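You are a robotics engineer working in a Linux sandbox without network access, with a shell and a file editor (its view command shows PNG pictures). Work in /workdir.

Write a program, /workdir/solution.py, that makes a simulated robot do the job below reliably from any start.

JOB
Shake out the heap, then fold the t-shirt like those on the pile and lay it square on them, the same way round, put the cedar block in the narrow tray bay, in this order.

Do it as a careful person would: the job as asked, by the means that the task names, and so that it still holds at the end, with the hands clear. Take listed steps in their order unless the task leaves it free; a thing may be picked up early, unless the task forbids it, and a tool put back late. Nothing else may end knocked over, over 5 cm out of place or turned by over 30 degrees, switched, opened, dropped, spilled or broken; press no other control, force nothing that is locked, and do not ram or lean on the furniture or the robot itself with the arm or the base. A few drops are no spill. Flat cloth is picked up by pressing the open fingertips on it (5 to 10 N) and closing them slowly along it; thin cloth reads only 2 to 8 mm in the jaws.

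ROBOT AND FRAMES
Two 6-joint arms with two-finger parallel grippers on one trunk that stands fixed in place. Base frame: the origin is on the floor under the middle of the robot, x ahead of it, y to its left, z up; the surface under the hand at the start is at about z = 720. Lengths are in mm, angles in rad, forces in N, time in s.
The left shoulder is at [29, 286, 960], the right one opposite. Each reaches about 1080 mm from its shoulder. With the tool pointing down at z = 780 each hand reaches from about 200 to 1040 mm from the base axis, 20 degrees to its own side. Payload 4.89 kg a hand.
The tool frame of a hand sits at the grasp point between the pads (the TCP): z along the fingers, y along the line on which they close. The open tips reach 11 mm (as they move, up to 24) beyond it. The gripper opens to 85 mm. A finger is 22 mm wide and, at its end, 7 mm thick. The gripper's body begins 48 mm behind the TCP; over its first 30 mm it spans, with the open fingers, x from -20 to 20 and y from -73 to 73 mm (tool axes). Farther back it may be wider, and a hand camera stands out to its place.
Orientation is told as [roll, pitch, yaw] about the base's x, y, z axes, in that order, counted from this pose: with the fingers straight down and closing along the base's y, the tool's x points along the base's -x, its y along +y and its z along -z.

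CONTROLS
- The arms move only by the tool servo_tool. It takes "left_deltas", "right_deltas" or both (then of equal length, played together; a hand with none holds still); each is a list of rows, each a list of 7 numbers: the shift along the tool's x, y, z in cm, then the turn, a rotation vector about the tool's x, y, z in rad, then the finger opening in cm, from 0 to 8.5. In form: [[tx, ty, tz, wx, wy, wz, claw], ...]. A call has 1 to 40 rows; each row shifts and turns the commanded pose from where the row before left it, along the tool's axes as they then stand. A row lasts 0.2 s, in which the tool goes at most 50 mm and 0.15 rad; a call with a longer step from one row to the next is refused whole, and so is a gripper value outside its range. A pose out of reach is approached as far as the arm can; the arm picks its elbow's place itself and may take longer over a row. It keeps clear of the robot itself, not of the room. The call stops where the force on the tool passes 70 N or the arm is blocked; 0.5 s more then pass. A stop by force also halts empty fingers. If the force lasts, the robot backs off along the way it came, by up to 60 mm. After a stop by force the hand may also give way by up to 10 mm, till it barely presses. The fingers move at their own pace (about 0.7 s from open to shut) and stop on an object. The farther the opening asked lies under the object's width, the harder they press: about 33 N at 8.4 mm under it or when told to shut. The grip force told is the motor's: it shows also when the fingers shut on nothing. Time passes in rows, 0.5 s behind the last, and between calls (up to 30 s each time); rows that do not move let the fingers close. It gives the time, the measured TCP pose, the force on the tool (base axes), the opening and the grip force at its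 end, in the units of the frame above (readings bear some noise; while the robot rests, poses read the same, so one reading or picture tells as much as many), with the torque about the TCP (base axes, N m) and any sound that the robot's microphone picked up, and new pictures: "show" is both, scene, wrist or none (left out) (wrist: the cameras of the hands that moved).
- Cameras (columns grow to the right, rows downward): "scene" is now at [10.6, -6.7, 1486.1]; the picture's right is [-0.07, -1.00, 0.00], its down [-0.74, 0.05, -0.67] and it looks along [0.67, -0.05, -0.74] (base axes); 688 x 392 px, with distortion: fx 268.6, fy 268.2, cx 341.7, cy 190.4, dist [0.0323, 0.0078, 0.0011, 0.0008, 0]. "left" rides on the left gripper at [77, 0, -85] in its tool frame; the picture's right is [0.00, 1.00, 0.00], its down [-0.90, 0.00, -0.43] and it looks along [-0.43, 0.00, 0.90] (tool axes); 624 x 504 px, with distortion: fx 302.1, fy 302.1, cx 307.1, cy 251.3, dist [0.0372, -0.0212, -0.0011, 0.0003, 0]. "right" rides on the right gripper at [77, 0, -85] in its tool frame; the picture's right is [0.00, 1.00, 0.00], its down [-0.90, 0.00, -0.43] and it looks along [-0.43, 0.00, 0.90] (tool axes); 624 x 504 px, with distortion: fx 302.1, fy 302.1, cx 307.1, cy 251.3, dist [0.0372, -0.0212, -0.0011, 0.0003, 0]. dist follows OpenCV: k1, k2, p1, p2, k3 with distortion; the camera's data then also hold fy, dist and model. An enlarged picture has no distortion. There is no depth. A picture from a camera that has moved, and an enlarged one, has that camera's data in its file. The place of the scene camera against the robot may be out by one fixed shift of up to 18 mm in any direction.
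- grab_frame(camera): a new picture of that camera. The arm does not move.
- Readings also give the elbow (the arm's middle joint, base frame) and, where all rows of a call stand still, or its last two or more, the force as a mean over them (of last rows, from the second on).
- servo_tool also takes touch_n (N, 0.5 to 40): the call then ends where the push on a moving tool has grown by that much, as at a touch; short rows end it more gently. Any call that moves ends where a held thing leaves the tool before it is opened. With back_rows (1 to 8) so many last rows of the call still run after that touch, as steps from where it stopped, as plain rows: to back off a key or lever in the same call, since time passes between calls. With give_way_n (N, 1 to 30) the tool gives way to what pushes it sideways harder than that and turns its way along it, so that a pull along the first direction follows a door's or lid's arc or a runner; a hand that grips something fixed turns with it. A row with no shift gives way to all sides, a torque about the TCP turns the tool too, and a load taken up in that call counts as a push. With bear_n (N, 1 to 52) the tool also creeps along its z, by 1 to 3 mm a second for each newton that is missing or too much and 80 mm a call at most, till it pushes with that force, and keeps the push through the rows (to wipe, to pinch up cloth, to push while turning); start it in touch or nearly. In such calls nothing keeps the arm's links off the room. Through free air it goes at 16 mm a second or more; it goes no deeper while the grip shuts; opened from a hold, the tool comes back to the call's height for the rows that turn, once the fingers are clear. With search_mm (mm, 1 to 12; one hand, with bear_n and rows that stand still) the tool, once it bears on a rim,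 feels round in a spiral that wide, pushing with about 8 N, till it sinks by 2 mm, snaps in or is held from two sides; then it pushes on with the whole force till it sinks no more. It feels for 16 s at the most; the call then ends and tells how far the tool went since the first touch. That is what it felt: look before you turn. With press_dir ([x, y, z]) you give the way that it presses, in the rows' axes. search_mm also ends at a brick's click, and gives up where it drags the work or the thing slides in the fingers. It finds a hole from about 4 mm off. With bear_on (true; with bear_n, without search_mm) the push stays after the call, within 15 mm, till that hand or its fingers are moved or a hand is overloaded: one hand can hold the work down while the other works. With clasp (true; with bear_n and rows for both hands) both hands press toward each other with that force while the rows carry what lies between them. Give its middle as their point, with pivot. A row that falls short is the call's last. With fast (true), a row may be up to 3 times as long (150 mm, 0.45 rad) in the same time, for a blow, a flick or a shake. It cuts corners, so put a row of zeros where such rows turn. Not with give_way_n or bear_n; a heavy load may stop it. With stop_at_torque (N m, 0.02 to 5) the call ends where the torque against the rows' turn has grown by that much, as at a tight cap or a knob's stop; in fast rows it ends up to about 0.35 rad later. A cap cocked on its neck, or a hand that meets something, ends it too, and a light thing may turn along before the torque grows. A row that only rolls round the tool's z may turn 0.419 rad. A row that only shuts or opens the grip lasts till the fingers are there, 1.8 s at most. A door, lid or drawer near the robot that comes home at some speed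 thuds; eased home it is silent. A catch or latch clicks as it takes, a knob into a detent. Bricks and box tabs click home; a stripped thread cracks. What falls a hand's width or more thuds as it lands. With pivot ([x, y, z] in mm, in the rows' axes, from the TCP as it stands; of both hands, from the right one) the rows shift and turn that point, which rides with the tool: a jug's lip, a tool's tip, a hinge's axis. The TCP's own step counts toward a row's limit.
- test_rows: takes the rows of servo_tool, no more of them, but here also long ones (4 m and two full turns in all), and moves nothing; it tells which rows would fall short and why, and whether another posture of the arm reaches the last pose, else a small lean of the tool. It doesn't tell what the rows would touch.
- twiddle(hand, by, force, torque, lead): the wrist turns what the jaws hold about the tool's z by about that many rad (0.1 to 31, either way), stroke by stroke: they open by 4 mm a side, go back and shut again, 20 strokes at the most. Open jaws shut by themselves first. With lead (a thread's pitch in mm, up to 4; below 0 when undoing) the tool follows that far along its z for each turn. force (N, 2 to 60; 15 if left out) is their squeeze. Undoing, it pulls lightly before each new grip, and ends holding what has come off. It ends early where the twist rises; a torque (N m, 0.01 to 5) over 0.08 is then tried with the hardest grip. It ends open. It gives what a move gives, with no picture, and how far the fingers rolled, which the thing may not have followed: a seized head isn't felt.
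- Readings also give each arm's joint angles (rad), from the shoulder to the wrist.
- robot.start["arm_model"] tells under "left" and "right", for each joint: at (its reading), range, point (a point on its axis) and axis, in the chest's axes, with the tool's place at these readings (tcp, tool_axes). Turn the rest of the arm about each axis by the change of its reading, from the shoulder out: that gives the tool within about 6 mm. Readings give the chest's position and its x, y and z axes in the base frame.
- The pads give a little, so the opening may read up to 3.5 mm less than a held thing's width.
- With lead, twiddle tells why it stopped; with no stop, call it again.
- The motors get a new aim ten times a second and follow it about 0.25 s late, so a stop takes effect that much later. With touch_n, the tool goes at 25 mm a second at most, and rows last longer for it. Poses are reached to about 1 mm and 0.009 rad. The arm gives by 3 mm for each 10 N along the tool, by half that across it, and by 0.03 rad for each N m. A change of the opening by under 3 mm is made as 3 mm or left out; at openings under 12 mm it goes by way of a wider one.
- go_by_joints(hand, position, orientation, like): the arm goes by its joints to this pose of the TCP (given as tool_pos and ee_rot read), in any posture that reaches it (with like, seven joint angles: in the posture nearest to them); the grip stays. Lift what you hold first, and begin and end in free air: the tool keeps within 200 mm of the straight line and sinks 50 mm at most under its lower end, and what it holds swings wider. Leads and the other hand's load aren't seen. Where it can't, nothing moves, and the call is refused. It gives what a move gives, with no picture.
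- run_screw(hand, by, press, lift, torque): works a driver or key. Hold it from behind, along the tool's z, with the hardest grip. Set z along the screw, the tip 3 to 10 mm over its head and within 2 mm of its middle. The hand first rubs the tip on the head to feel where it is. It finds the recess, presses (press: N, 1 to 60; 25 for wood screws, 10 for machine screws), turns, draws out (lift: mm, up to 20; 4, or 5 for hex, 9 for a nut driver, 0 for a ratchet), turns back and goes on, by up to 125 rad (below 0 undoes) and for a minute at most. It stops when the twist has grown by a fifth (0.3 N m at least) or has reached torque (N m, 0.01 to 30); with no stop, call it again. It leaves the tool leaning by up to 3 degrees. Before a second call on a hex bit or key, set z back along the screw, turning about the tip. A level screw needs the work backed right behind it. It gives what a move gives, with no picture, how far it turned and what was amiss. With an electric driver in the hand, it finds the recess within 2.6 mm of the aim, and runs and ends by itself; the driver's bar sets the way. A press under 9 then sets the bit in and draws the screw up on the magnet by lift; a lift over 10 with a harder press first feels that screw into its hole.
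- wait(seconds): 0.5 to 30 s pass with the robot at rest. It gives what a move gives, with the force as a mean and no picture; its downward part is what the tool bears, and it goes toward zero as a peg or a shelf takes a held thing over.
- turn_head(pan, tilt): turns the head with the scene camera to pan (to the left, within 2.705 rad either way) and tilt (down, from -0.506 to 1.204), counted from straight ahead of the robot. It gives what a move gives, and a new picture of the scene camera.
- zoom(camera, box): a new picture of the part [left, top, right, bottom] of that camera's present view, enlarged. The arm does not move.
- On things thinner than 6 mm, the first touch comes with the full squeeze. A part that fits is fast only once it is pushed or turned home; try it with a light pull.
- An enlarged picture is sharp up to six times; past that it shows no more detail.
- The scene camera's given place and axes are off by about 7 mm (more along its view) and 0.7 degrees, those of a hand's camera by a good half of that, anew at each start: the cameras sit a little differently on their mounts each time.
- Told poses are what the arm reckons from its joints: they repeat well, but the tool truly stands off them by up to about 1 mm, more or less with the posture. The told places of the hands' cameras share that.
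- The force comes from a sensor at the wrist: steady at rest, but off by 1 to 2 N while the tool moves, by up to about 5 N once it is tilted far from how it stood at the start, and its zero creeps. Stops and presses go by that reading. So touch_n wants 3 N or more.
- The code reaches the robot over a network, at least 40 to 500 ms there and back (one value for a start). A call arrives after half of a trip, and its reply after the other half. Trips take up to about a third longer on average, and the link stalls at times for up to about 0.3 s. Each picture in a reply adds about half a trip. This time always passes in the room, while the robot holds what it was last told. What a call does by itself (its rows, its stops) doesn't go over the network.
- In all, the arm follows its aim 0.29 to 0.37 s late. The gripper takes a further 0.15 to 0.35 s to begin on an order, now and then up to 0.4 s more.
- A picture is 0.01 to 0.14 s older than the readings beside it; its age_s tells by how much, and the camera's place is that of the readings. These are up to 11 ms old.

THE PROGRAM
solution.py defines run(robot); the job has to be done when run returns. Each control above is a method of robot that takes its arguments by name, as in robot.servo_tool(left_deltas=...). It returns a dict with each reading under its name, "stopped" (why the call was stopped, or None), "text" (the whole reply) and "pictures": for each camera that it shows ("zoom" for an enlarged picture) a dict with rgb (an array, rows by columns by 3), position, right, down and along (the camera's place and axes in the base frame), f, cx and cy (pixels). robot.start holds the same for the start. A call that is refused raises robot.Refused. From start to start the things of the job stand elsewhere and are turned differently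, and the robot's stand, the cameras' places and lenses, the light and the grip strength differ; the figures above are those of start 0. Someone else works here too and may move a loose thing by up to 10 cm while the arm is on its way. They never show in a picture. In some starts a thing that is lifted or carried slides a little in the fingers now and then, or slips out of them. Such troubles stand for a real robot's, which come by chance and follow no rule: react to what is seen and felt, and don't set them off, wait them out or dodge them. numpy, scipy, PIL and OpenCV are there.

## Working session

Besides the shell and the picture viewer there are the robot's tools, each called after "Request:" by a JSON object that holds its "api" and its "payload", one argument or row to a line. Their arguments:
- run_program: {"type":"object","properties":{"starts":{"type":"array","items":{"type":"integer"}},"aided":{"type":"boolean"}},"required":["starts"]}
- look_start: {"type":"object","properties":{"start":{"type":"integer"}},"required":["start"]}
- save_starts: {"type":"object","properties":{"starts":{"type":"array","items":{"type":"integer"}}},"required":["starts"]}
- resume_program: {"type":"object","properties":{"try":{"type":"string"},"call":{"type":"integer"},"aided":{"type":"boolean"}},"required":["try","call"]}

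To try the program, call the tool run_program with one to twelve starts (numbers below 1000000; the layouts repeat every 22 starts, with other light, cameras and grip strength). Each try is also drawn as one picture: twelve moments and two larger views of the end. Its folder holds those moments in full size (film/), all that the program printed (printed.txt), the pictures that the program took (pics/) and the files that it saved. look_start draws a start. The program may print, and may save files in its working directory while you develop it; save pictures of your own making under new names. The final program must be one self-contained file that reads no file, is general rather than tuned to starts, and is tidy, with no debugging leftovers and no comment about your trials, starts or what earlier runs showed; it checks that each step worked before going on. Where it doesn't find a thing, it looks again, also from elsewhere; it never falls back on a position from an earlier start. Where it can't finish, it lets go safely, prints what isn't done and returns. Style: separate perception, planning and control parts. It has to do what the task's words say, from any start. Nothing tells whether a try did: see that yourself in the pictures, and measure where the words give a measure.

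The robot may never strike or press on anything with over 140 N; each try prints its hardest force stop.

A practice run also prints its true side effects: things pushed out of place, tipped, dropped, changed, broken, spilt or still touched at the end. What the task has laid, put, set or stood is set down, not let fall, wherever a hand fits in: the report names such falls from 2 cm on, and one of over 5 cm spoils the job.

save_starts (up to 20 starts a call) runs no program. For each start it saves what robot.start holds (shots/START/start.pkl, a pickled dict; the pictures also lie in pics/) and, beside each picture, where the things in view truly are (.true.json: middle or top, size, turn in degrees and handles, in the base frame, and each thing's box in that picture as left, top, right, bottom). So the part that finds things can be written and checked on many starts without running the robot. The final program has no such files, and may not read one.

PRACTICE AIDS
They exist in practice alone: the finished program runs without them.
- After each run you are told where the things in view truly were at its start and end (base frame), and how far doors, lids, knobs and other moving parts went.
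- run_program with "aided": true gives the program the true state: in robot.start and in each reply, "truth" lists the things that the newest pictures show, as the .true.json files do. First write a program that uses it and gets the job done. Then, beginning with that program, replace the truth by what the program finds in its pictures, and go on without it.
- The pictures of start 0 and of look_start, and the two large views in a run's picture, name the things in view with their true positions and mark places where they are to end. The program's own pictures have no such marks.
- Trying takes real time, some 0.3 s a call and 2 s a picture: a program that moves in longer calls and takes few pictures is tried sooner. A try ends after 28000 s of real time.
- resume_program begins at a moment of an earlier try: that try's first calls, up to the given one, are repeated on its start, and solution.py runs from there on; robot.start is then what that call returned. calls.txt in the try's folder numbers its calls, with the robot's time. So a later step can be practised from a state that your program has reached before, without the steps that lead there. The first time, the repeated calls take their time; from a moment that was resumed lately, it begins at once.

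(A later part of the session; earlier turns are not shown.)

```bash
        arms.go({hand: hold.raised(32)})
        if arms.move({hand: hold}, touch_n=6.0):
            raise Trouble("the fingers met something on the way down to the block")
        arms.grip([hand], BLOCK_SIZE[0] - 14)
        if abs(arms.gap(hand) - BLOCK_SIZE[0]) > 8:
            raise Trouble("the fingers did not close on the block's ends")
        arms.holding.add(hand)

    def carry(self, hand, stops):
        """Carries the block through these places and yaws."""
        arms, start = self.arms, self.arms.pose[hand]
        stops = [(start.xy, start.yaw)] + stops
        arms.go(*({hand: start.but(point=at_height(xy, BLOCK_HOLD_Z + BLOCK_LIFT), yaw=yaw)} for xy, yaw in stops), shift=30.0)
        if abs(arms.gap(hand) - BLOCK_SIZE[0]) > 8:
            arms.holding.discard(hand)
            raise Trouble("the block slipped out of the fingers")

    def pass_on(self):
        """The left hand sets the block down where the right one can take it."""
        spot = self.place.mat.world((-110, 60))
        self.carry("left", [(spot, self.arms.pose["left"].yaw)])
        self.set_down("left")

    def carry_to_bay(self):
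        place, arms = self.place, self.arms
        bay, spot = bay_of(place.tray), place_in_bay(place.tray)
        yaw = usable_yaw("right", spot, place.tray.angle, place.tray.angle)
        stops = [bay.world((bay.length / 2 + 70, 0))] * (place.tray.distance(arms.pose["right"].xy) > 30) + [spot]
        self.carry("right", [(xy, yaw) for xy in stops])
        self.set_down("right")

    def set_down(self, hand):
        """Lowers the block till it stands, opens the fingers and lifts them clear."""
        arms = self.arms
        if hand in arms.holding:
            arms.move({hand: arms.pose[hand].but(point=at_height(arms.pose[hand].xy, BLOCK_HOLD_Z - 5))}, shift=4.0, touch_n=4.0)
            self.place.block = Box(arms.pose[hand].xy, arms.pose[hand].yaw + np.pi / 2, *BLOCK_SIZE[:2])
        arms.let_go([hand], 85.0)


def put_shirt_on_pile(arms, eyes, place):
    spreader, folder, stacker = Spreader(arms, eyes, place), Folder(arms, place), Stacker(arms, eyes, place)
    try:
        stacker.stack(folder.fold(*spreader.spread(place.heap)))
    except Trouble:
        spreader.put_down()
        raise
    finally:
        stacker.return_tray()


def run(robot):
    arms = Arms(robot)
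    eyes = Eyes(robot, arms)
    try:
        place = Workplace(arms, eyes)
        put_shirt_on_pile(arms, eyes, place)
        BlockMover(arms, eyes, place).put_in_bay()
        arms.travel(REST)
    except Trouble as trouble:
        note(f"not done: {trouble}")
EOF
python3 - <<'EOF'
s=open('/workdir/src/a_base.py').read()
s=s.replace("PILE_Z, BLOCK_SIZE = TABLE_Z + 45, (70.0, 30.0, 22.0)","PILE_SIZE, PILE_Z, BLOCK_SIZE = (244.0, 215.0), TABLE_Z + 45, (70.0, 30.0, 22.0)")
open('/workdir/src/a_base.py','w').write(s)
s=open('/workdir/src/c_plan.py').read()
s=s.replace("CROSS_INSET, CROSS_SLACK, CROSS_LIFT, CROSS_LEAN, CROSS_Z = 12.0, 14.0, 0.7, 0.5, 22.0","SIDE_HEM_U = 440.0\nCROSS_INSET, CROSS_SHORT, CROSS_LIFT, CROSS_LEAN, CROSS_OPENING, CROSS_Z = 12.0, 44.0, 0.7, 0.5, 36.0, 22.0")
open('/workdir/src/c_plan.py','w').write(s)

s=open('/workdir/dev/mock.py').read()
s=s.replace("s.carry=None\n        rng","s.carry=None; s.drag=None; s.tray0=s.tray\n        rng")
s=s.replace('''                if s.carry and s.carry[0]==h:''','''                if h=='right':
                    me=Frame(s.p[h][:2].copy(),angle_of(s.R[h][:2,1]))
                    if s.g[h]<3 and s.p[h][2]<755 and norm(me.origin-s.tray.world(TRAY_HOLD))<12 and not s.drag: s.drag=me
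                    if s.drag and s.g[h]>5: s.drag=None
                    if s.drag:
                        s.tray=s.tray.carried(s.drag,me); s.pile=s.pile.carried(s.drag,me); s.drag=me
                        if (v:=table_of(s.mat).distance(s.tray.corners()).max())>0: s.flag('overhang',v)
                        for q in s.cloth+[s.blk.corners()]:
                            if (v:=8-s.tray.distance(outline_points(q,10)).min())>0: s.flag('trayhit',v)
                if s.carry and s.carry[0]==h:''')
s=s.replace("                tip=s.p[h]+22*s.R[h][:,2]\n","                if (v:=np.minimum(L[:,0]+rad-215,c[:,2]+rad-1478).max())>-3 and (v:=5-shelf_gap(h,P[h].point,P[h].lean,s.mat))>0: s.flag(h[0]+' shelf',v)\n                tip=s.p[h]+22*s.R[h][:,2]\n")
s=s.replace("s.tray.distance(tip[:2])<22 and h not in GRAB","s.tray.distance(tip[:2])<22 and h not in GRAB and s.tag!='slide_tray'")
s=s.replace("if (v:=(TABLE_Y[0]-L[:,1]+rad).max())>-15","if (v:=(TABLE_Y[0]-L[:,1]+rad).max())>-5")
s=s.replace("M.tray.local(M.blk.origin).round(),","M.tray.local(M.blk.origin).round(),'tray',(M.tray.origin-M.tray0.origin).round(),")
open('/workdir/dev/mock.py','w').write(s)
s=open('/workdir/dev/mockhooks.py').read()
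s=s.replace("; hook(Folder,'stack',after=lambda s,*a,**k:setc())","")
s=s.replace("def after_across(s,cloth,strip):\n    top=np.mean([s.arms.pose[h].xy for h in HANDS],axis=0); setc(Frame(top,strip.angle).world(rectangle((-215,25),(-108,108))))","def after_across(s,cloth,strip):\n    top=np.mean([s.arms.pose[h].xy for h in HANDS],axis=0); setc(Frame(top,strip.angle).world(rectangle((-220,22),(-108,108))))")
s+='''
hook(Stacker,'slide_tray'); hook(Stacker,'return_tray')
def before_lay(s,packet):
    pr,legs=plan_lay(packet_pinches(packet),s.place.pile,packet.length)
    print('   packet',packet.origin.round(),round(np.degrees(packet.angle)),'pile',s.place.pile.origin.round(),round(np.degrees(wrap(s.place.pile.angle-np.pi))),'price',round(pr) if legs else pr,legs and [(round(float(distance_from(h,legs[-1][h].xy))),round(float(-leaned_to_reach(h,legs[-1][h]).lean@-heading(s.place.pile.angle)),2)) for h in HANDS])
hook(Stacker,'lay',before_lay,lambda s,*a:setc())
hook(TrayTrip,'plan')
for n in('find','carry_to_bay','pass_on'): hook(BlockMover,n)
hook(BlockMover,'take',lambda s,h,b:GRAB.add(h))
'''
open('/workdir/dev/mockhooks.py','w').write(s)
EOF
cd /workdir; (python3 dev/mock.py 0 1 2 3 4 5 > v/m1.txt 2>&1 &  python3 dev/mock.py 6 7 11 12 13 15 > v/m2.txt 2>&1; wait); cat v/m1.txt v/m2.txt
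```

```text
Traceback (most recent call last):
  File "/workdir/dev/mock.py", line 90, in <module>
    try: run(M)
         ~~~^^^
  File "<string>", line 1656, in run
  File "<string>", line 1643, in put_shirt_on_pile
  File "<string>", line 1218, in spread
  File "<string>", line 1241, in improve
  File "/workdir/dev/mock.py", line 84, in g
    old=M.tag; M.tag=name; SEQ.append(name[:9]); before and before(self,*a,**k); r=f(self,*a,**k); after and after(self,*a,**k); M.tag=old; return r
                                                                                                             ~~~~~^^^^^^^^^^^^^
TypeError: after_trail() takes 2 positional arguments but 3 were given
0 t=32 cpu=3 last ['return_tr'] 6 {} blk [-390.  541.] tray [0. 0.]
Traceback (most recent call last):
  File "/workdir/dev/mock.py", line 90, in <module>
    try: run(M)
         ~~~^^^
  File "<string>", line 1656, in run
  File "<string>", line 1643, in put_shirt_on_pile
  File "<string>", line 1218, in spread
  File "<string>", line 1241, in improve
  File "/workdir/dev/mock.py", line 84, in g
    old=M.tag; M.tag=name; SEQ.append(name[:9]); before and before(self,*a,**k); r=f(self,*a,**k); after and after(self,*a,**k); M.tag=old; return r
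                                                                                                             ~~~~~^^^^^^^^^^^^^
TypeError: after_trail() takes 2 positional arguments but 3 were given
1 t=33 cpu=3 last ['return_tr'] 6 {} blk [-174.  650.] tray [0. 0.]
Traceback (most recent call last):
  File "/workdir/dev/mock.py", line 90, in <module>
    try: run(M)
         ~~~^^^
  File "<string>", line 1656, in run
  File "<string>", line 1643, in put_shirt_on_pile
  File "<string>", line 1218, in spread
  File "<string>", line 1241, in improve
  File "/workdir/dev/mock.py", line 84, in g
    old=M.tag; M.tag=name; SEQ.append(name[:9]); before and before(self,*a,**k); r=f(self,*a,**k); after and after(self,*a,**k); M.tag=old; return r
                                                                                                             ~~~~~^^^^^^^^^^^^^
TypeError: after_trail() takes 2 positional arguments but 3 were given
2 t=33 cpu=3 last ['return_tr'] 6 {} blk [-161.  807.] tray [0. 0.]
Traceback (most recent call last):
  File "/workdir/dev/mock.py", line 90, in <module>
    try: run(M)
         ~~~^^^
  File "<string>", line 1656, in run
  File "<string>", line 1643, in put_shirt_on_pile
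  File "<string>", line 1218, in spread
  File "<string>", line 1241, in improve
  File "/workdir/dev/mock.py", line 84, in g
    old=M.tag; M.tag=name; SEQ.append(name[:9]); before and before(self,*a,**k); r=f(self,*a,**k); after and after(self,*a,**k); M.tag=old; return r
                                                                                                             ~~~~~^^^^^^^^^^^^^
TypeError: after_trail() takes 2 positional arguments but 3 were given
3 t=33 cpu=3 last ['return_tr'] 6 {} blk [130. 708.] tray [0. 0.]
Traceback (most recent call last):
  File "/workdir/dev/mock.py", line 90, in <module>
    try: run(M)
         ~~~^^^
  File "<string>", line 1656, in run
  File "<string>", line 1643, in put_shirt_on_pile
  File "<string>", line 1218, in spread
  File "<string>", line 1241, in improve
  File "/workdir/dev/mock.py", line 84, in g
    old=M.tag; M.tag=name; SEQ.append(name[:9]); before and before(self,*a,**k); r=f(self,*a,**k); after and after(self,*a,**k); M.tag=old; return r
                                                                                                             ~~~~~^^^^^^^^^^^^^
TypeError: after_trail() takes 2 positional arguments but 3 were given
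4 t=33 cpu=3 last ['return_tr'] 6 {} blk [-321.  706.] tray [0. 0.]
Traceback (most recent call last):
  File "/workdir/dev/mock.py", line 90, in <module>
    try: run(M)
         ~~~^^^
  File "<string>", line 1656, in run
  File "<string>", line 1643, in put_shirt_on_pile
  File "<string>", line 1218, in spread
  File "<string>", line 1241, in improve
  File "/workdir/dev/mock.py", line 84, in g
    old=M.tag; M.tag=name; SEQ.append(name[:9]); before and before(self,*a,**k); r=f(self,*a,**k); after and after(self,*a,**k); M.tag=old; return r
                                                                                                             ~~~~~^^^^^^^^^^^^^
TypeError: after_trail() takes 2 positional arguments but 3 were given
5 t=32 cpu=3 last ['return_tr'] 6 {} blk [-389.  604.] tray [0. 0.]
Traceback (most recent call last):
  File "/workdir/dev/mock.py", line 90, in <module>
    try: run(M)
         ~~~^^^
  File "<string>", line 1656, in run
  File "<string>", line 1643, in put_shirt_on_pile
  File "<string>", line 1218, in spread
  File "<string>", line 1241, in improve
  File "/workdir/dev/mock.py", line 84, in g
    old=M.tag; M.tag=name; SEQ.append(name[:9]); before and before(self,*a,**k); r=f(self,*a,**k); after and after(self,*a,**k); M.tag=old; return r
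                                                                                                             ~~~~~^^^^^^^^^^^^^
TypeError: after_trail() takes 2 positional arguments but 3 were given
6 t=32 cpu=3 last ['return_tr'] 6 {} blk [-58. 702.] tray [0. 0.]
Traceback (most recent call last):
  File "/workdir/dev/mock.py", line 90, in <module>
    try: run(M)
         ~~~^^^
  File "<string>", line 1656, in run
  File "<string>", line 1643, in put_shirt_on_pile
  File "<string>", line 1218, in spread
  File "<string>", line 1241, in improve
  File "/workdir/dev/mock.py", line 84, in g
    old=M.tag; M.tag=name; SEQ.append(name[:9]); before and before(self,*a,**k); r=f(self,*a,**k); after and after(self,*a,**k); M.tag=old; return r
                                                                                                             ~~~~~^^^^^^^^^^^^^
TypeError: after_trail() takes 2 positional arguments but 3 were given
7 t=36 cpu=3 last ['return_tr'] 6 {} blk [-184.  797.] tray [0. 0.]
Traceback (most recent call last):
  File "/workdir/dev/mock.py", line 90, in <module>
    try: run(M)
         ~~~^^^
  File "<string>", line 1656, in run
  File "<string>", line 1643, in put_shirt_on_pile
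  File "<string>", line 1218, in spread
  File "<string>", line 1241, in improve
  File "/workdir/dev/mock.py", line 84, in g
    old=M.tag; M.tag=name; SEQ.append(name[:9]); before and before(self,*a,**k); r=f(self,*a,**k); after and after(self,*a,**k); M.tag=old; return r
                                                                                                             ~~~~~^^^^^^^^^^^^^
TypeError: after_trail() takes 2 positional arguments but 3 were given
11 t=33 cpu=3 last ['return_tr'] 6 {} blk [-93. 675.] tray [0. 0.]
Traceback (most recent call last):
  File "/workdir/dev/mock.py", line 90, in <module>
    try: run(M)
         ~~~^^^
  File "<string>", line 1656, in run
  File "<string>", line 1643, in put_shirt_on_pile
  File "<string>", line 1218, in spread
  File "<string>", line 1241, in improve
  File "/workdir/dev/mock.py", line 84, in g
    old=M.tag; M.tag=name; SEQ.append(name[:9]); before and before(self,*a,**k); r=f(self,*a,**k); after and after(self,*a,**k); M.tag=old; return r
                                                                                                             ~~~~~^^^^^^^^^^^^^
TypeError: after_trail() takes 2 positional arguments but 3 were given
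12 t=34 cpu=3 last ['return_tr'] 6 {} blk [-116.  787.] tray [0. 0.]
Traceback (most recent call last):
  File "/workdir/dev/mock.py", line 90, in <module>
    try: run(M)
         ~~~^^^
  File "<string>", line 1656, in run
  File "<string>", line 1643, in put_shirt_on_pile
  File "<string>", line 1218, in spread
  File "<string>", line 1241, in improve
  File "/workdir/dev/mock.py", line 84, in g
    old=M.tag; M.tag=name; SEQ.append(name[:9]); before and before(self,*a,**k); r=f(self,*a,**k); after and after(self,*a,**k); M.tag=old; return r
                                                                                                             ~~~~~^^^^^^^^^^^^^
TypeError: after_trail() takes 2 positional arguments but 3 were given
13 t=33 cpu=3 last ['return_tr'] 6 {} blk [-300.  638.] tray [0. 0.]
Traceback (most recent call last):
  File "/workdir/dev/mock.py", line 90, in <module>
    try: run(M)
         ~~~^^^
  File "<string>", line 1656, in run
  File "<string>", line 1643, in put_shirt_on_pile
  File "<string>", line 1218, in spread
  File "<string>", line 1241, in improve
  File "/workdir/dev/mock.py", line 84, in g
    old=M.tag; M.tag=name; SEQ.append(name[:9]); before and before(self,*a,**k); r=f(self,*a,**k); after and after(self,*a,**k); M.tag=old; return r
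                                                                                                             ~~~~~^^^^^^^^^^^^^
TypeError: after_trail() takes 2 positional arguments but 3 were given
15 t=32 cpu=3 last ['return_tr'] 6 {} blk [-116.  717.] tray [0. 0.]
```

```bash
cd /workdir; ls; ls dev src; wc -l src/*.py dev/*.py; cat build.sh
```

```text
build.sh
dev
pics
runs
shots
solution.py
src
start0
tools
v
dev:
colstat.py
debug.py
fitcaps.py
fitcaps2.py
geo.py
ld.py
lib0.py
lib1.py
looks.py
mock.py
mockhooks.py
t_fit.py
t_flat.py
t_pile.py
t_plan.py
t_see.py
var1.py
x_tray.py
x_up.py

src:
a_base.py
b_see.py
c_plan.py
d_ctrl.py
e_job.py
   165 src/a_base.py
   385 src/b_see.py
   374 src/c_plan.py
   178 src/d_ctrl.py
   558 src/e_job.py
    23 dev/colstat.py
    58 dev/debug.py
    38 dev/fitcaps.py
    13 dev/fitcaps2.py
     7 dev/geo.py
    26 dev/ld.py
    60 dev/lib0.py
   111 dev/lib1.py
    13 dev/looks.py
    92 dev/mock.py
    30 dev/mockhooks.py
    14 dev/t_fit.py
     9 dev/t_flat.py
    11 dev/t_pile.py
    16 dev/t_plan.py
    19 dev/t_see.py
     6 dev/var1.py
    18 dev/x_tray.py
     8 dev/x_up.py
  2232 total
#!/bin/bash
cd /workdir; cat src/a_base.py src/b_see.py src/c_plan.py src/d_ctrl.py src/e_job.py "$@" > solution.py; python3 -c "import solution" && wc -l solution.py
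```

```bash
cd /workdir; cat src/a_base.py src/d_ctrl.py
```

```text
"""Shake out a heaped t-shirt, fold it, lay it on the pile, then put the cedar block in the tray's narrow bay.

Parts: geometry, perception (pictures to places), planning (places to poses), control (poses to robot calls)
and the job that ties them together. Lengths are in mm and angles in rad, in the base frame.
"""
from dataclasses import dataclass, field, replace

import cv2
import numpy as np
from scipy.ndimage import binary_fill_holes, map_coordinates
from scipy.optimize import least_squares, minimize
from scipy.spatial.transform import Rotation

TABLE_Z = 720.0
HANDS = ("left", "right")
SIDE = {"left": 1.0, "right": -1.0}
OTHER = {"left": "right", "right": "left"}

# The flat shirt: u runs from the collar to the hem, v across.
HEM_U, BODY_V = 462.0, 173.0
HALF_SHIRT = np.array([(-3, 0), (-10, 50), (37, 140), (122, 268), (194, 214), (190, BODY_V), (HEM_U, BODY_V)], float)
SHIRT = np.vstack([HALF_SHIRT, HALF_SHIRT[:0:-1] * (1, -1)])
SLEEVE_TIP, HEM_CORNER = np.array([125.0, 262.0]), np.array([HEM_U, BODY_V])

# The table and the wall shelf over it in the mat's frame: x away from the table's front edge, y to the left along it.
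MAT_SIZE, TABLE_X, TABLE_Y = (390.0, 360.0), (-230.0, 560.0), (-770.0, 395.0)
SHELF_X, SHELF_Z = 205.0, 1475.0
TRAY_SIZE, TRAY_RIM_Z, BAY_OFFSET, BAY_WIDTH, BAY_FLOOR_Z = (350.0, 245.0), TABLE_Z + 16, 143.0, 54.0, TABLE_Z + 4
PILE_SIZE, PILE_Z, BLOCK_SIZE = (244.0, 215.0), TABLE_Z + 45, (70.0, 30.0, 22.0)


class Trouble(Exception):
    """A step did not work out."""


# ---------------------------------------------------------------- geometry

def norm(v):
    return float(np.linalg.norm(v))


def unit(v):
    return np.asarray(v, float) / (norm(v) + 1e-9)


def heading(angle):
    return np.array([np.cos(angle), np.sin(angle)])


def angle_of(v):
    return float(np.arctan2(v[1], v[0]))


def left_of(v):
    return np.array([-v[1], v[0]])


def wrap(angle, period=2 * np.pi):
    return (angle + period / 2) % period - period / 2


def at_height(xy, z):
    return np.array([xy[0], xy[1], z], float)


def rectangle(xs, ys):
    return np.array([(xs[0], ys[0]), (xs[1], ys[0]), (xs[1], ys[1]), (xs[0], ys[1])], float)


def outline_points(polygon, step):
    """Points at even steps along a closed polygon."""
    closed = np.vstack([polygon, polygon[:1]])
    along = np.r_[0, np.cumsum(np.linalg.norm(np.diff(closed, axis=0), axis=1))]
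    at = np.arange(0, along[-1], step)
    return np.c_[np.interp(at, along, closed[:, 0]), np.interp(at, along, closed[:, 1])]


@dataclass(frozen=True)
class Frame:
    """A place and a direction on the table."""
    origin: np.ndarray
    angle: float

    @property
    def axes(self):
        return np.array([heading(self.angle), left_of(heading(self.angle))])

    def world(self, local):
        return self.origin + np.asarray(local, float) @ self.axes

    def local(self, world):
        return (np.asarray(world, float) - self.origin) @ self.axes.T

    def carried(self, before, after):
        """Where this ends when it rides on something that goes from one frame to another."""
        return replace(self, origin=after.world(before.local(self.origin)), angle=self.angle + after.angle - before.angle)


@dataclass(frozen=True)
class Box(Frame):
    """A rectangle on the table, its length along the frame's direction."""
    length: float = 0.0
    width: float = 0.0

    def corners(self, margin=0.0):
        x, y = self.length / 2 + margin, self.width / 2 + margin
        return self.world(rectangle((-x, x), (-y, y)))

    def distance(self, points):
        """How far points lie outside the box; below zero inside it."""
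        over = np.abs(self.local(points)) - (self.length / 2, self.width / 2)
        return np.linalg.norm(np.maximum(over, 0), axis=-1) + np.minimum(over.max(axis=-1), 0)

    def facing(self, angle):
        """The same rectangle, told with the one of its four directions that is nearest to the angle."""
        quarters = round(wrap(angle - self.angle) / (np.pi / 2))
        size = (self.width, self.length) if quarters % 2 else (self.length, self.width)
        return Box(self.origin, wrap(self.angle + quarters * np.pi / 2), *size)


def box_around(points):
    centre, (length, width), degrees = cv2.minAreaRect(np.asarray(points, np.float32))
    return Box(np.array(centre), np.radians(degrees), length, width)


FINGERS_DOWN = np.diag([-1.0, 1.0, -1.0])


def leaning(lean):
    return Rotation.from_rotvec([lean[1], -lean[0], 0]).as_matrix()


@dataclass(frozen=True)
class Pose:
    """A hand: its TCP, its yaw, the lean of its fingers from straight down (a level vector) and its opening."""
    point: np.ndarray
    yaw: float = 0.0
    lean: np.ndarray = field(default_factory=lambda: np.zeros(2))
    opening: float = 0.0

    @property
    def xy(self):
        return self.point[:2]

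    @property
    def axes(self):
        return leaning(self.lean) @ Rotation.from_rotvec([0, 0, self.yaw]).as_matrix() @ FINGERS_DOWN

    def but(self, **changes):
        return replace(self, **changes)

    def raised(self, height):
        return self.but(point=self.point + (0, 0, height))

    def toward(self, other, share):
        return Pose(self.point + (other.point - self.point) * share, self.yaw + (other.yaw - self.yaw) * share,
                    self.lean + (other.lean - self.lean) * share, other.opening)

    @staticmethod
    def from_axes(point, axes, opening, near_yaw):
        lean = unit(axes[:2, 2]) * np.arccos(np.clip(-axes[2, 2], -1, 1))
        yaw = angle_of((leaning(lean).T @ axes @ FINGERS_DOWN)[:2, 0])
        return Pose(point, near_yaw + wrap(yaw - near_yaw), lean, opening)


# ---------------------------------------------------------------- control

class Arms:
    """Moves the hands through poses and feels what they hold."""
    ROW_SHIFT, ROW_TURN = 45.0, 0.145

    def __init__(self, robot):
        self.robot, self.reading = robot, robot.start
        self.holding, self.mat = set(), None
        self.pose = {hand: Pose(np.zeros(3), opening=min(robot.start[hand + "_opening"], 85.0)) for hand in HANDS}
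        self.follow(robot.start)

    def follow(self, reading):
        self.reading = reading
        for hand, pose in self.pose.items():
            axes = Rotation.from_euler("xyz", reading[hand + "_ee_rot"]).as_matrix() @ FINGERS_DOWN
            point = np.array(reading[hand + "_tool_pos"], float)
            self.pose[hand] = Pose.from_axes(point, axes, pose.opening, bearing(hand, point))

    def force(self, hand):
        return np.array(self.reading[hand + "_ft_force"], float)

    def gap(self, hand):
        return self.reading[hand + "_opening"]

    def rows(self, hand, poses):
        rows, last = [], self.pose[hand]
        for pose in poses:
            turn = Rotation.from_matrix(last.axes.T @ pose.axes).as_rotvec()
            rows.append([float(x) for x in (*(last.axes.T @ (pose.point - last.point) / 10), *turn, pose.opening / 10)])
            last = pose
        return rows

    def steps(self, legs, shift):
        """The legs cut into steps that each fit into a row."""
        hands = [hand for hand in HANDS if any(hand in leg for leg in legs)]
        aim = {hand: self.pose[hand] for hand in hands}
        steps = {hand: [aim[hand]] for hand in hands}
        for leg in legs:
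            goal = {**aim, **leg}
            count = max(1, *(int(np.ceil(norm(goal[h].point - aim[h].point) / shift)) for h in hands))
            for hand, poses in self.cut(aim, goal, {h: steps[h][-1] for h in hands}, count).items():
                steps[hand] += poses
            aim = goal
        return {hand: poses[1:] for hand, poses in steps.items()}

    def cut(self, aim, goal, last, count):
        """Equal steps from aim to goal, leaned where reach or the shelf asks for it, and halved where that turns too fast."""
        def turn(a, b):
            return Rotation.from_matrix(a.axes.T @ b.axes).magnitude()

        count = max(count, *(int(np.ceil((abs(goal[h].yaw - aim[h].yaw) + 0.8 * norm(goal[h].lean - aim[h].lean)) / 0.135))
                             for h in aim))
        steps = {hand: [] for hand in aim}
        for share in np.arange(1, count + 1) / count:
            now = {hand: self.within_reach(hand, aim[hand].toward(goal[hand], share)) for hand in aim}
            parts = max(1, *(int(np.ceil(turn(last[h], now[h]) / (0.93 * self.ROW_TURN))) for h in aim))
            for hand in aim:
                steps[hand] += [last[hand].toward(now[hand], k / parts) for k in range(1, parts + 1)]
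            last = now
        return steps

    def within_reach(self, hand, pose):
        return leaned_to_reach(hand, ducked(hand, pose, self.mat), limit=FULL_STRETCH - 3)

    def move(self, *legs, shift=ROW_SHIFT, **options):
        """Goes through the legs, each a pose for one or both hands. Returns why it stopped early, if it did."""
        steps = self.steps(legs, shift)
        for first in range(0, len(next(iter(steps.values()))), 40):
            part = {hand: poses[first:first + 40] for hand, poses in steps.items()}
            reading = self.robot.servo_tool(**{h + "_deltas": self.rows(h, poses) for h, poses in part.items()}, **options)
            self.pose.update({hand: poses[-1] for hand, poses in part.items()})
            self.follow(reading)
            if reading["stopped"]:
                return reading["stopped"]
            if any(norm(self.pose[hand].point - poses[-1].point) > 15 for hand, poses in part.items()):
                return "a hand fell short of its pose"
        return None

    def go(self, *legs, **options):
        """A move that has to go through, with all that is held still in the fingers."""
        stopped = self.move(*legs, **options)
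        if any(self.gap(hand) < 1.0 for hand in self.holding):
            raise Trouble("what was held slipped out of the fingers")
        if stopped:
            raise Trouble(stopped)

    def travel(self, goals):
        """Takes empty hands to their goals, over the things on the table and round each other."""
        free = [hand for hand in HANDS if hand not in self.holding]
        up = {hand: self.pose[hand].raised(TABLE_Z + 110 - self.pose[hand].point[2]) for hand in free
              if self.pose[hand].point[2] < TABLE_Z + 100}
        self.go(*([up] if up else []), *free_route({**self.pose, **up}, goals, free))

    def grip(self, hands, opening):
        self.move({hand: self.pose[hand].but(opening=opening) for hand in hands})

    def press(self, poses, force):
        """Sets fingertips down at these poses and corrects their height till each bears about that force."""
        self.travel({hand: pose.raised(70) for hand, pose in poses.items()})
        unloaded = {hand: self.force(hand)[2] for hand in poses}
        self.go({hand: pose.raised(16) for hand, pose in poses.items()},
                *({hand: pose.raised(height) for hand, pose in poses.items()} for height in (8, 3, 0)))
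        for _ in range(5):
            loads = {hand: self.force(hand)[2] - unloaded[hand] for hand in poses}
            if all(0.5 * force < load < 2.2 * force for load in loads.values()):
                break
            self.go({hand: self.pose[hand].raised(-0.3 * force - (1.5 if load < 1 else 0)) for hand, load in loads.items()})

    def pinch(self, poses):
        """Pinches cloth off the table. Returns whether every hand got some."""
        self.press(poses, 5.5)
        self.move({hand: self.pose[hand].but(opening=0.0).raised(-1.5) for hand in poses})
        self.holding |= {hand for hand in poses if self.gap(hand) > 1.2}
        return self.holding >= set(poses)

    def let_go(self, hands, opening=26.0):
        """Opens the fingers and draws them back along themselves, then up."""
        self.holding -= set(hands)
        self.grip(hands, opening)
        back = {hand: self.pose[hand].but(point=self.pose[hand].point - 35 * self.pose[hand].axes[:, 2]) for hand in hands}
        self.move(back, {hand: pose.raised(45 if pose.point[2] < 1000 else 0) for hand, pose in back.items()})

    def shake(self, way, strokes=2):
        """Shakes what hangs from the hands to and fro."""
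        here = {hand: self.pose[hand] for hand in self.holding}
        away = {hand: pose.but(point=pose.point + way) for hand, pose in here.items()}
        self.go(*[away, away, here, here] * strokes, shift=140.0, fast=True)

    def pull_taut(self, most):
        """Draws the hands apart till the cloth between them is taut. Returns their distance."""
        left, right = self.pose["left"].point, self.pose["right"].point
        way, extra = unit(left - right), max(most - norm(left - right), 10) / 2
        stopped = self.move({h: self.pose[h].but(point=self.pose[h].point + SIDE[h] * way * extra) for h in HANDS},
                            shift=12.0, touch_n=3.5)
        ease = 4.0 if stopped else 0.0
        self.go({hand: self.pose[hand].but(point=self.pose[hand].point - SIDE[hand] * way * ease) for hand in HANDS})
        return norm(self.pose["left"].point - self.pose["right"].point)


class Eyes:
    """Takes pictures, moving the hands' cameras to where they see a place."""

    def __init__(self, robot, arms):
        self.robot, self.arms = robot, arms
        self.errors = {hand: np.zeros(6) for hand in HANDS}

    def scene(self):
        return self.robot.grab_frame(camera="scene")["pictures"]["scene"]

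    def turn_head(self, pan, tilt=0.8):
        return self.robot.turn_head(pan=float(pan), tilt=tilt)["pictures"]["scene"]

    def close_up(self, picture, point, radius):
        """An enlarged picture of the scene camera round a point."""
        column, row = project(picture, point)
        half = picture["f"] * radius / norm(point - picture["position"])
        height, width = picture["rgb"].shape[:2]
        box = np.clip([column - 1.7 * half, row - half, column + 1.7 * half, row + half], 0, [width, height] * 2)
        return self.robot.zoom(camera="scene", box=[int(x) for x in box])["pictures"]["zoom"]

    def from_poses(self, poses):
        if not poses or any(pose is None for pose in poses.values()):
            raise Trouble("no camera can be brought over the place")
        self.arms.travel(poses)
        pictures = {hand: self.robot.grab_frame(camera=hand)["pictures"][hand] for hand in poses}
        return [remounted(dict(picture, hand=hand), self.errors[hand]) for hand, picture in pictures.items()]

    def over(self, centre):
        """Pictures of a place from both its sides; one hand takes both where the other cannot get there."""
        poses = survey_poses(centre)
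        short = [hand for hand in HANDS if distance_from(hand, poses[hand].xy) > 930]
        if not short:
            return self.from_poses(poses)
        hand = OTHER[short[0]]
        return [picture for pose in poses.values() for picture in self.from_poses({hand: pose})]
```

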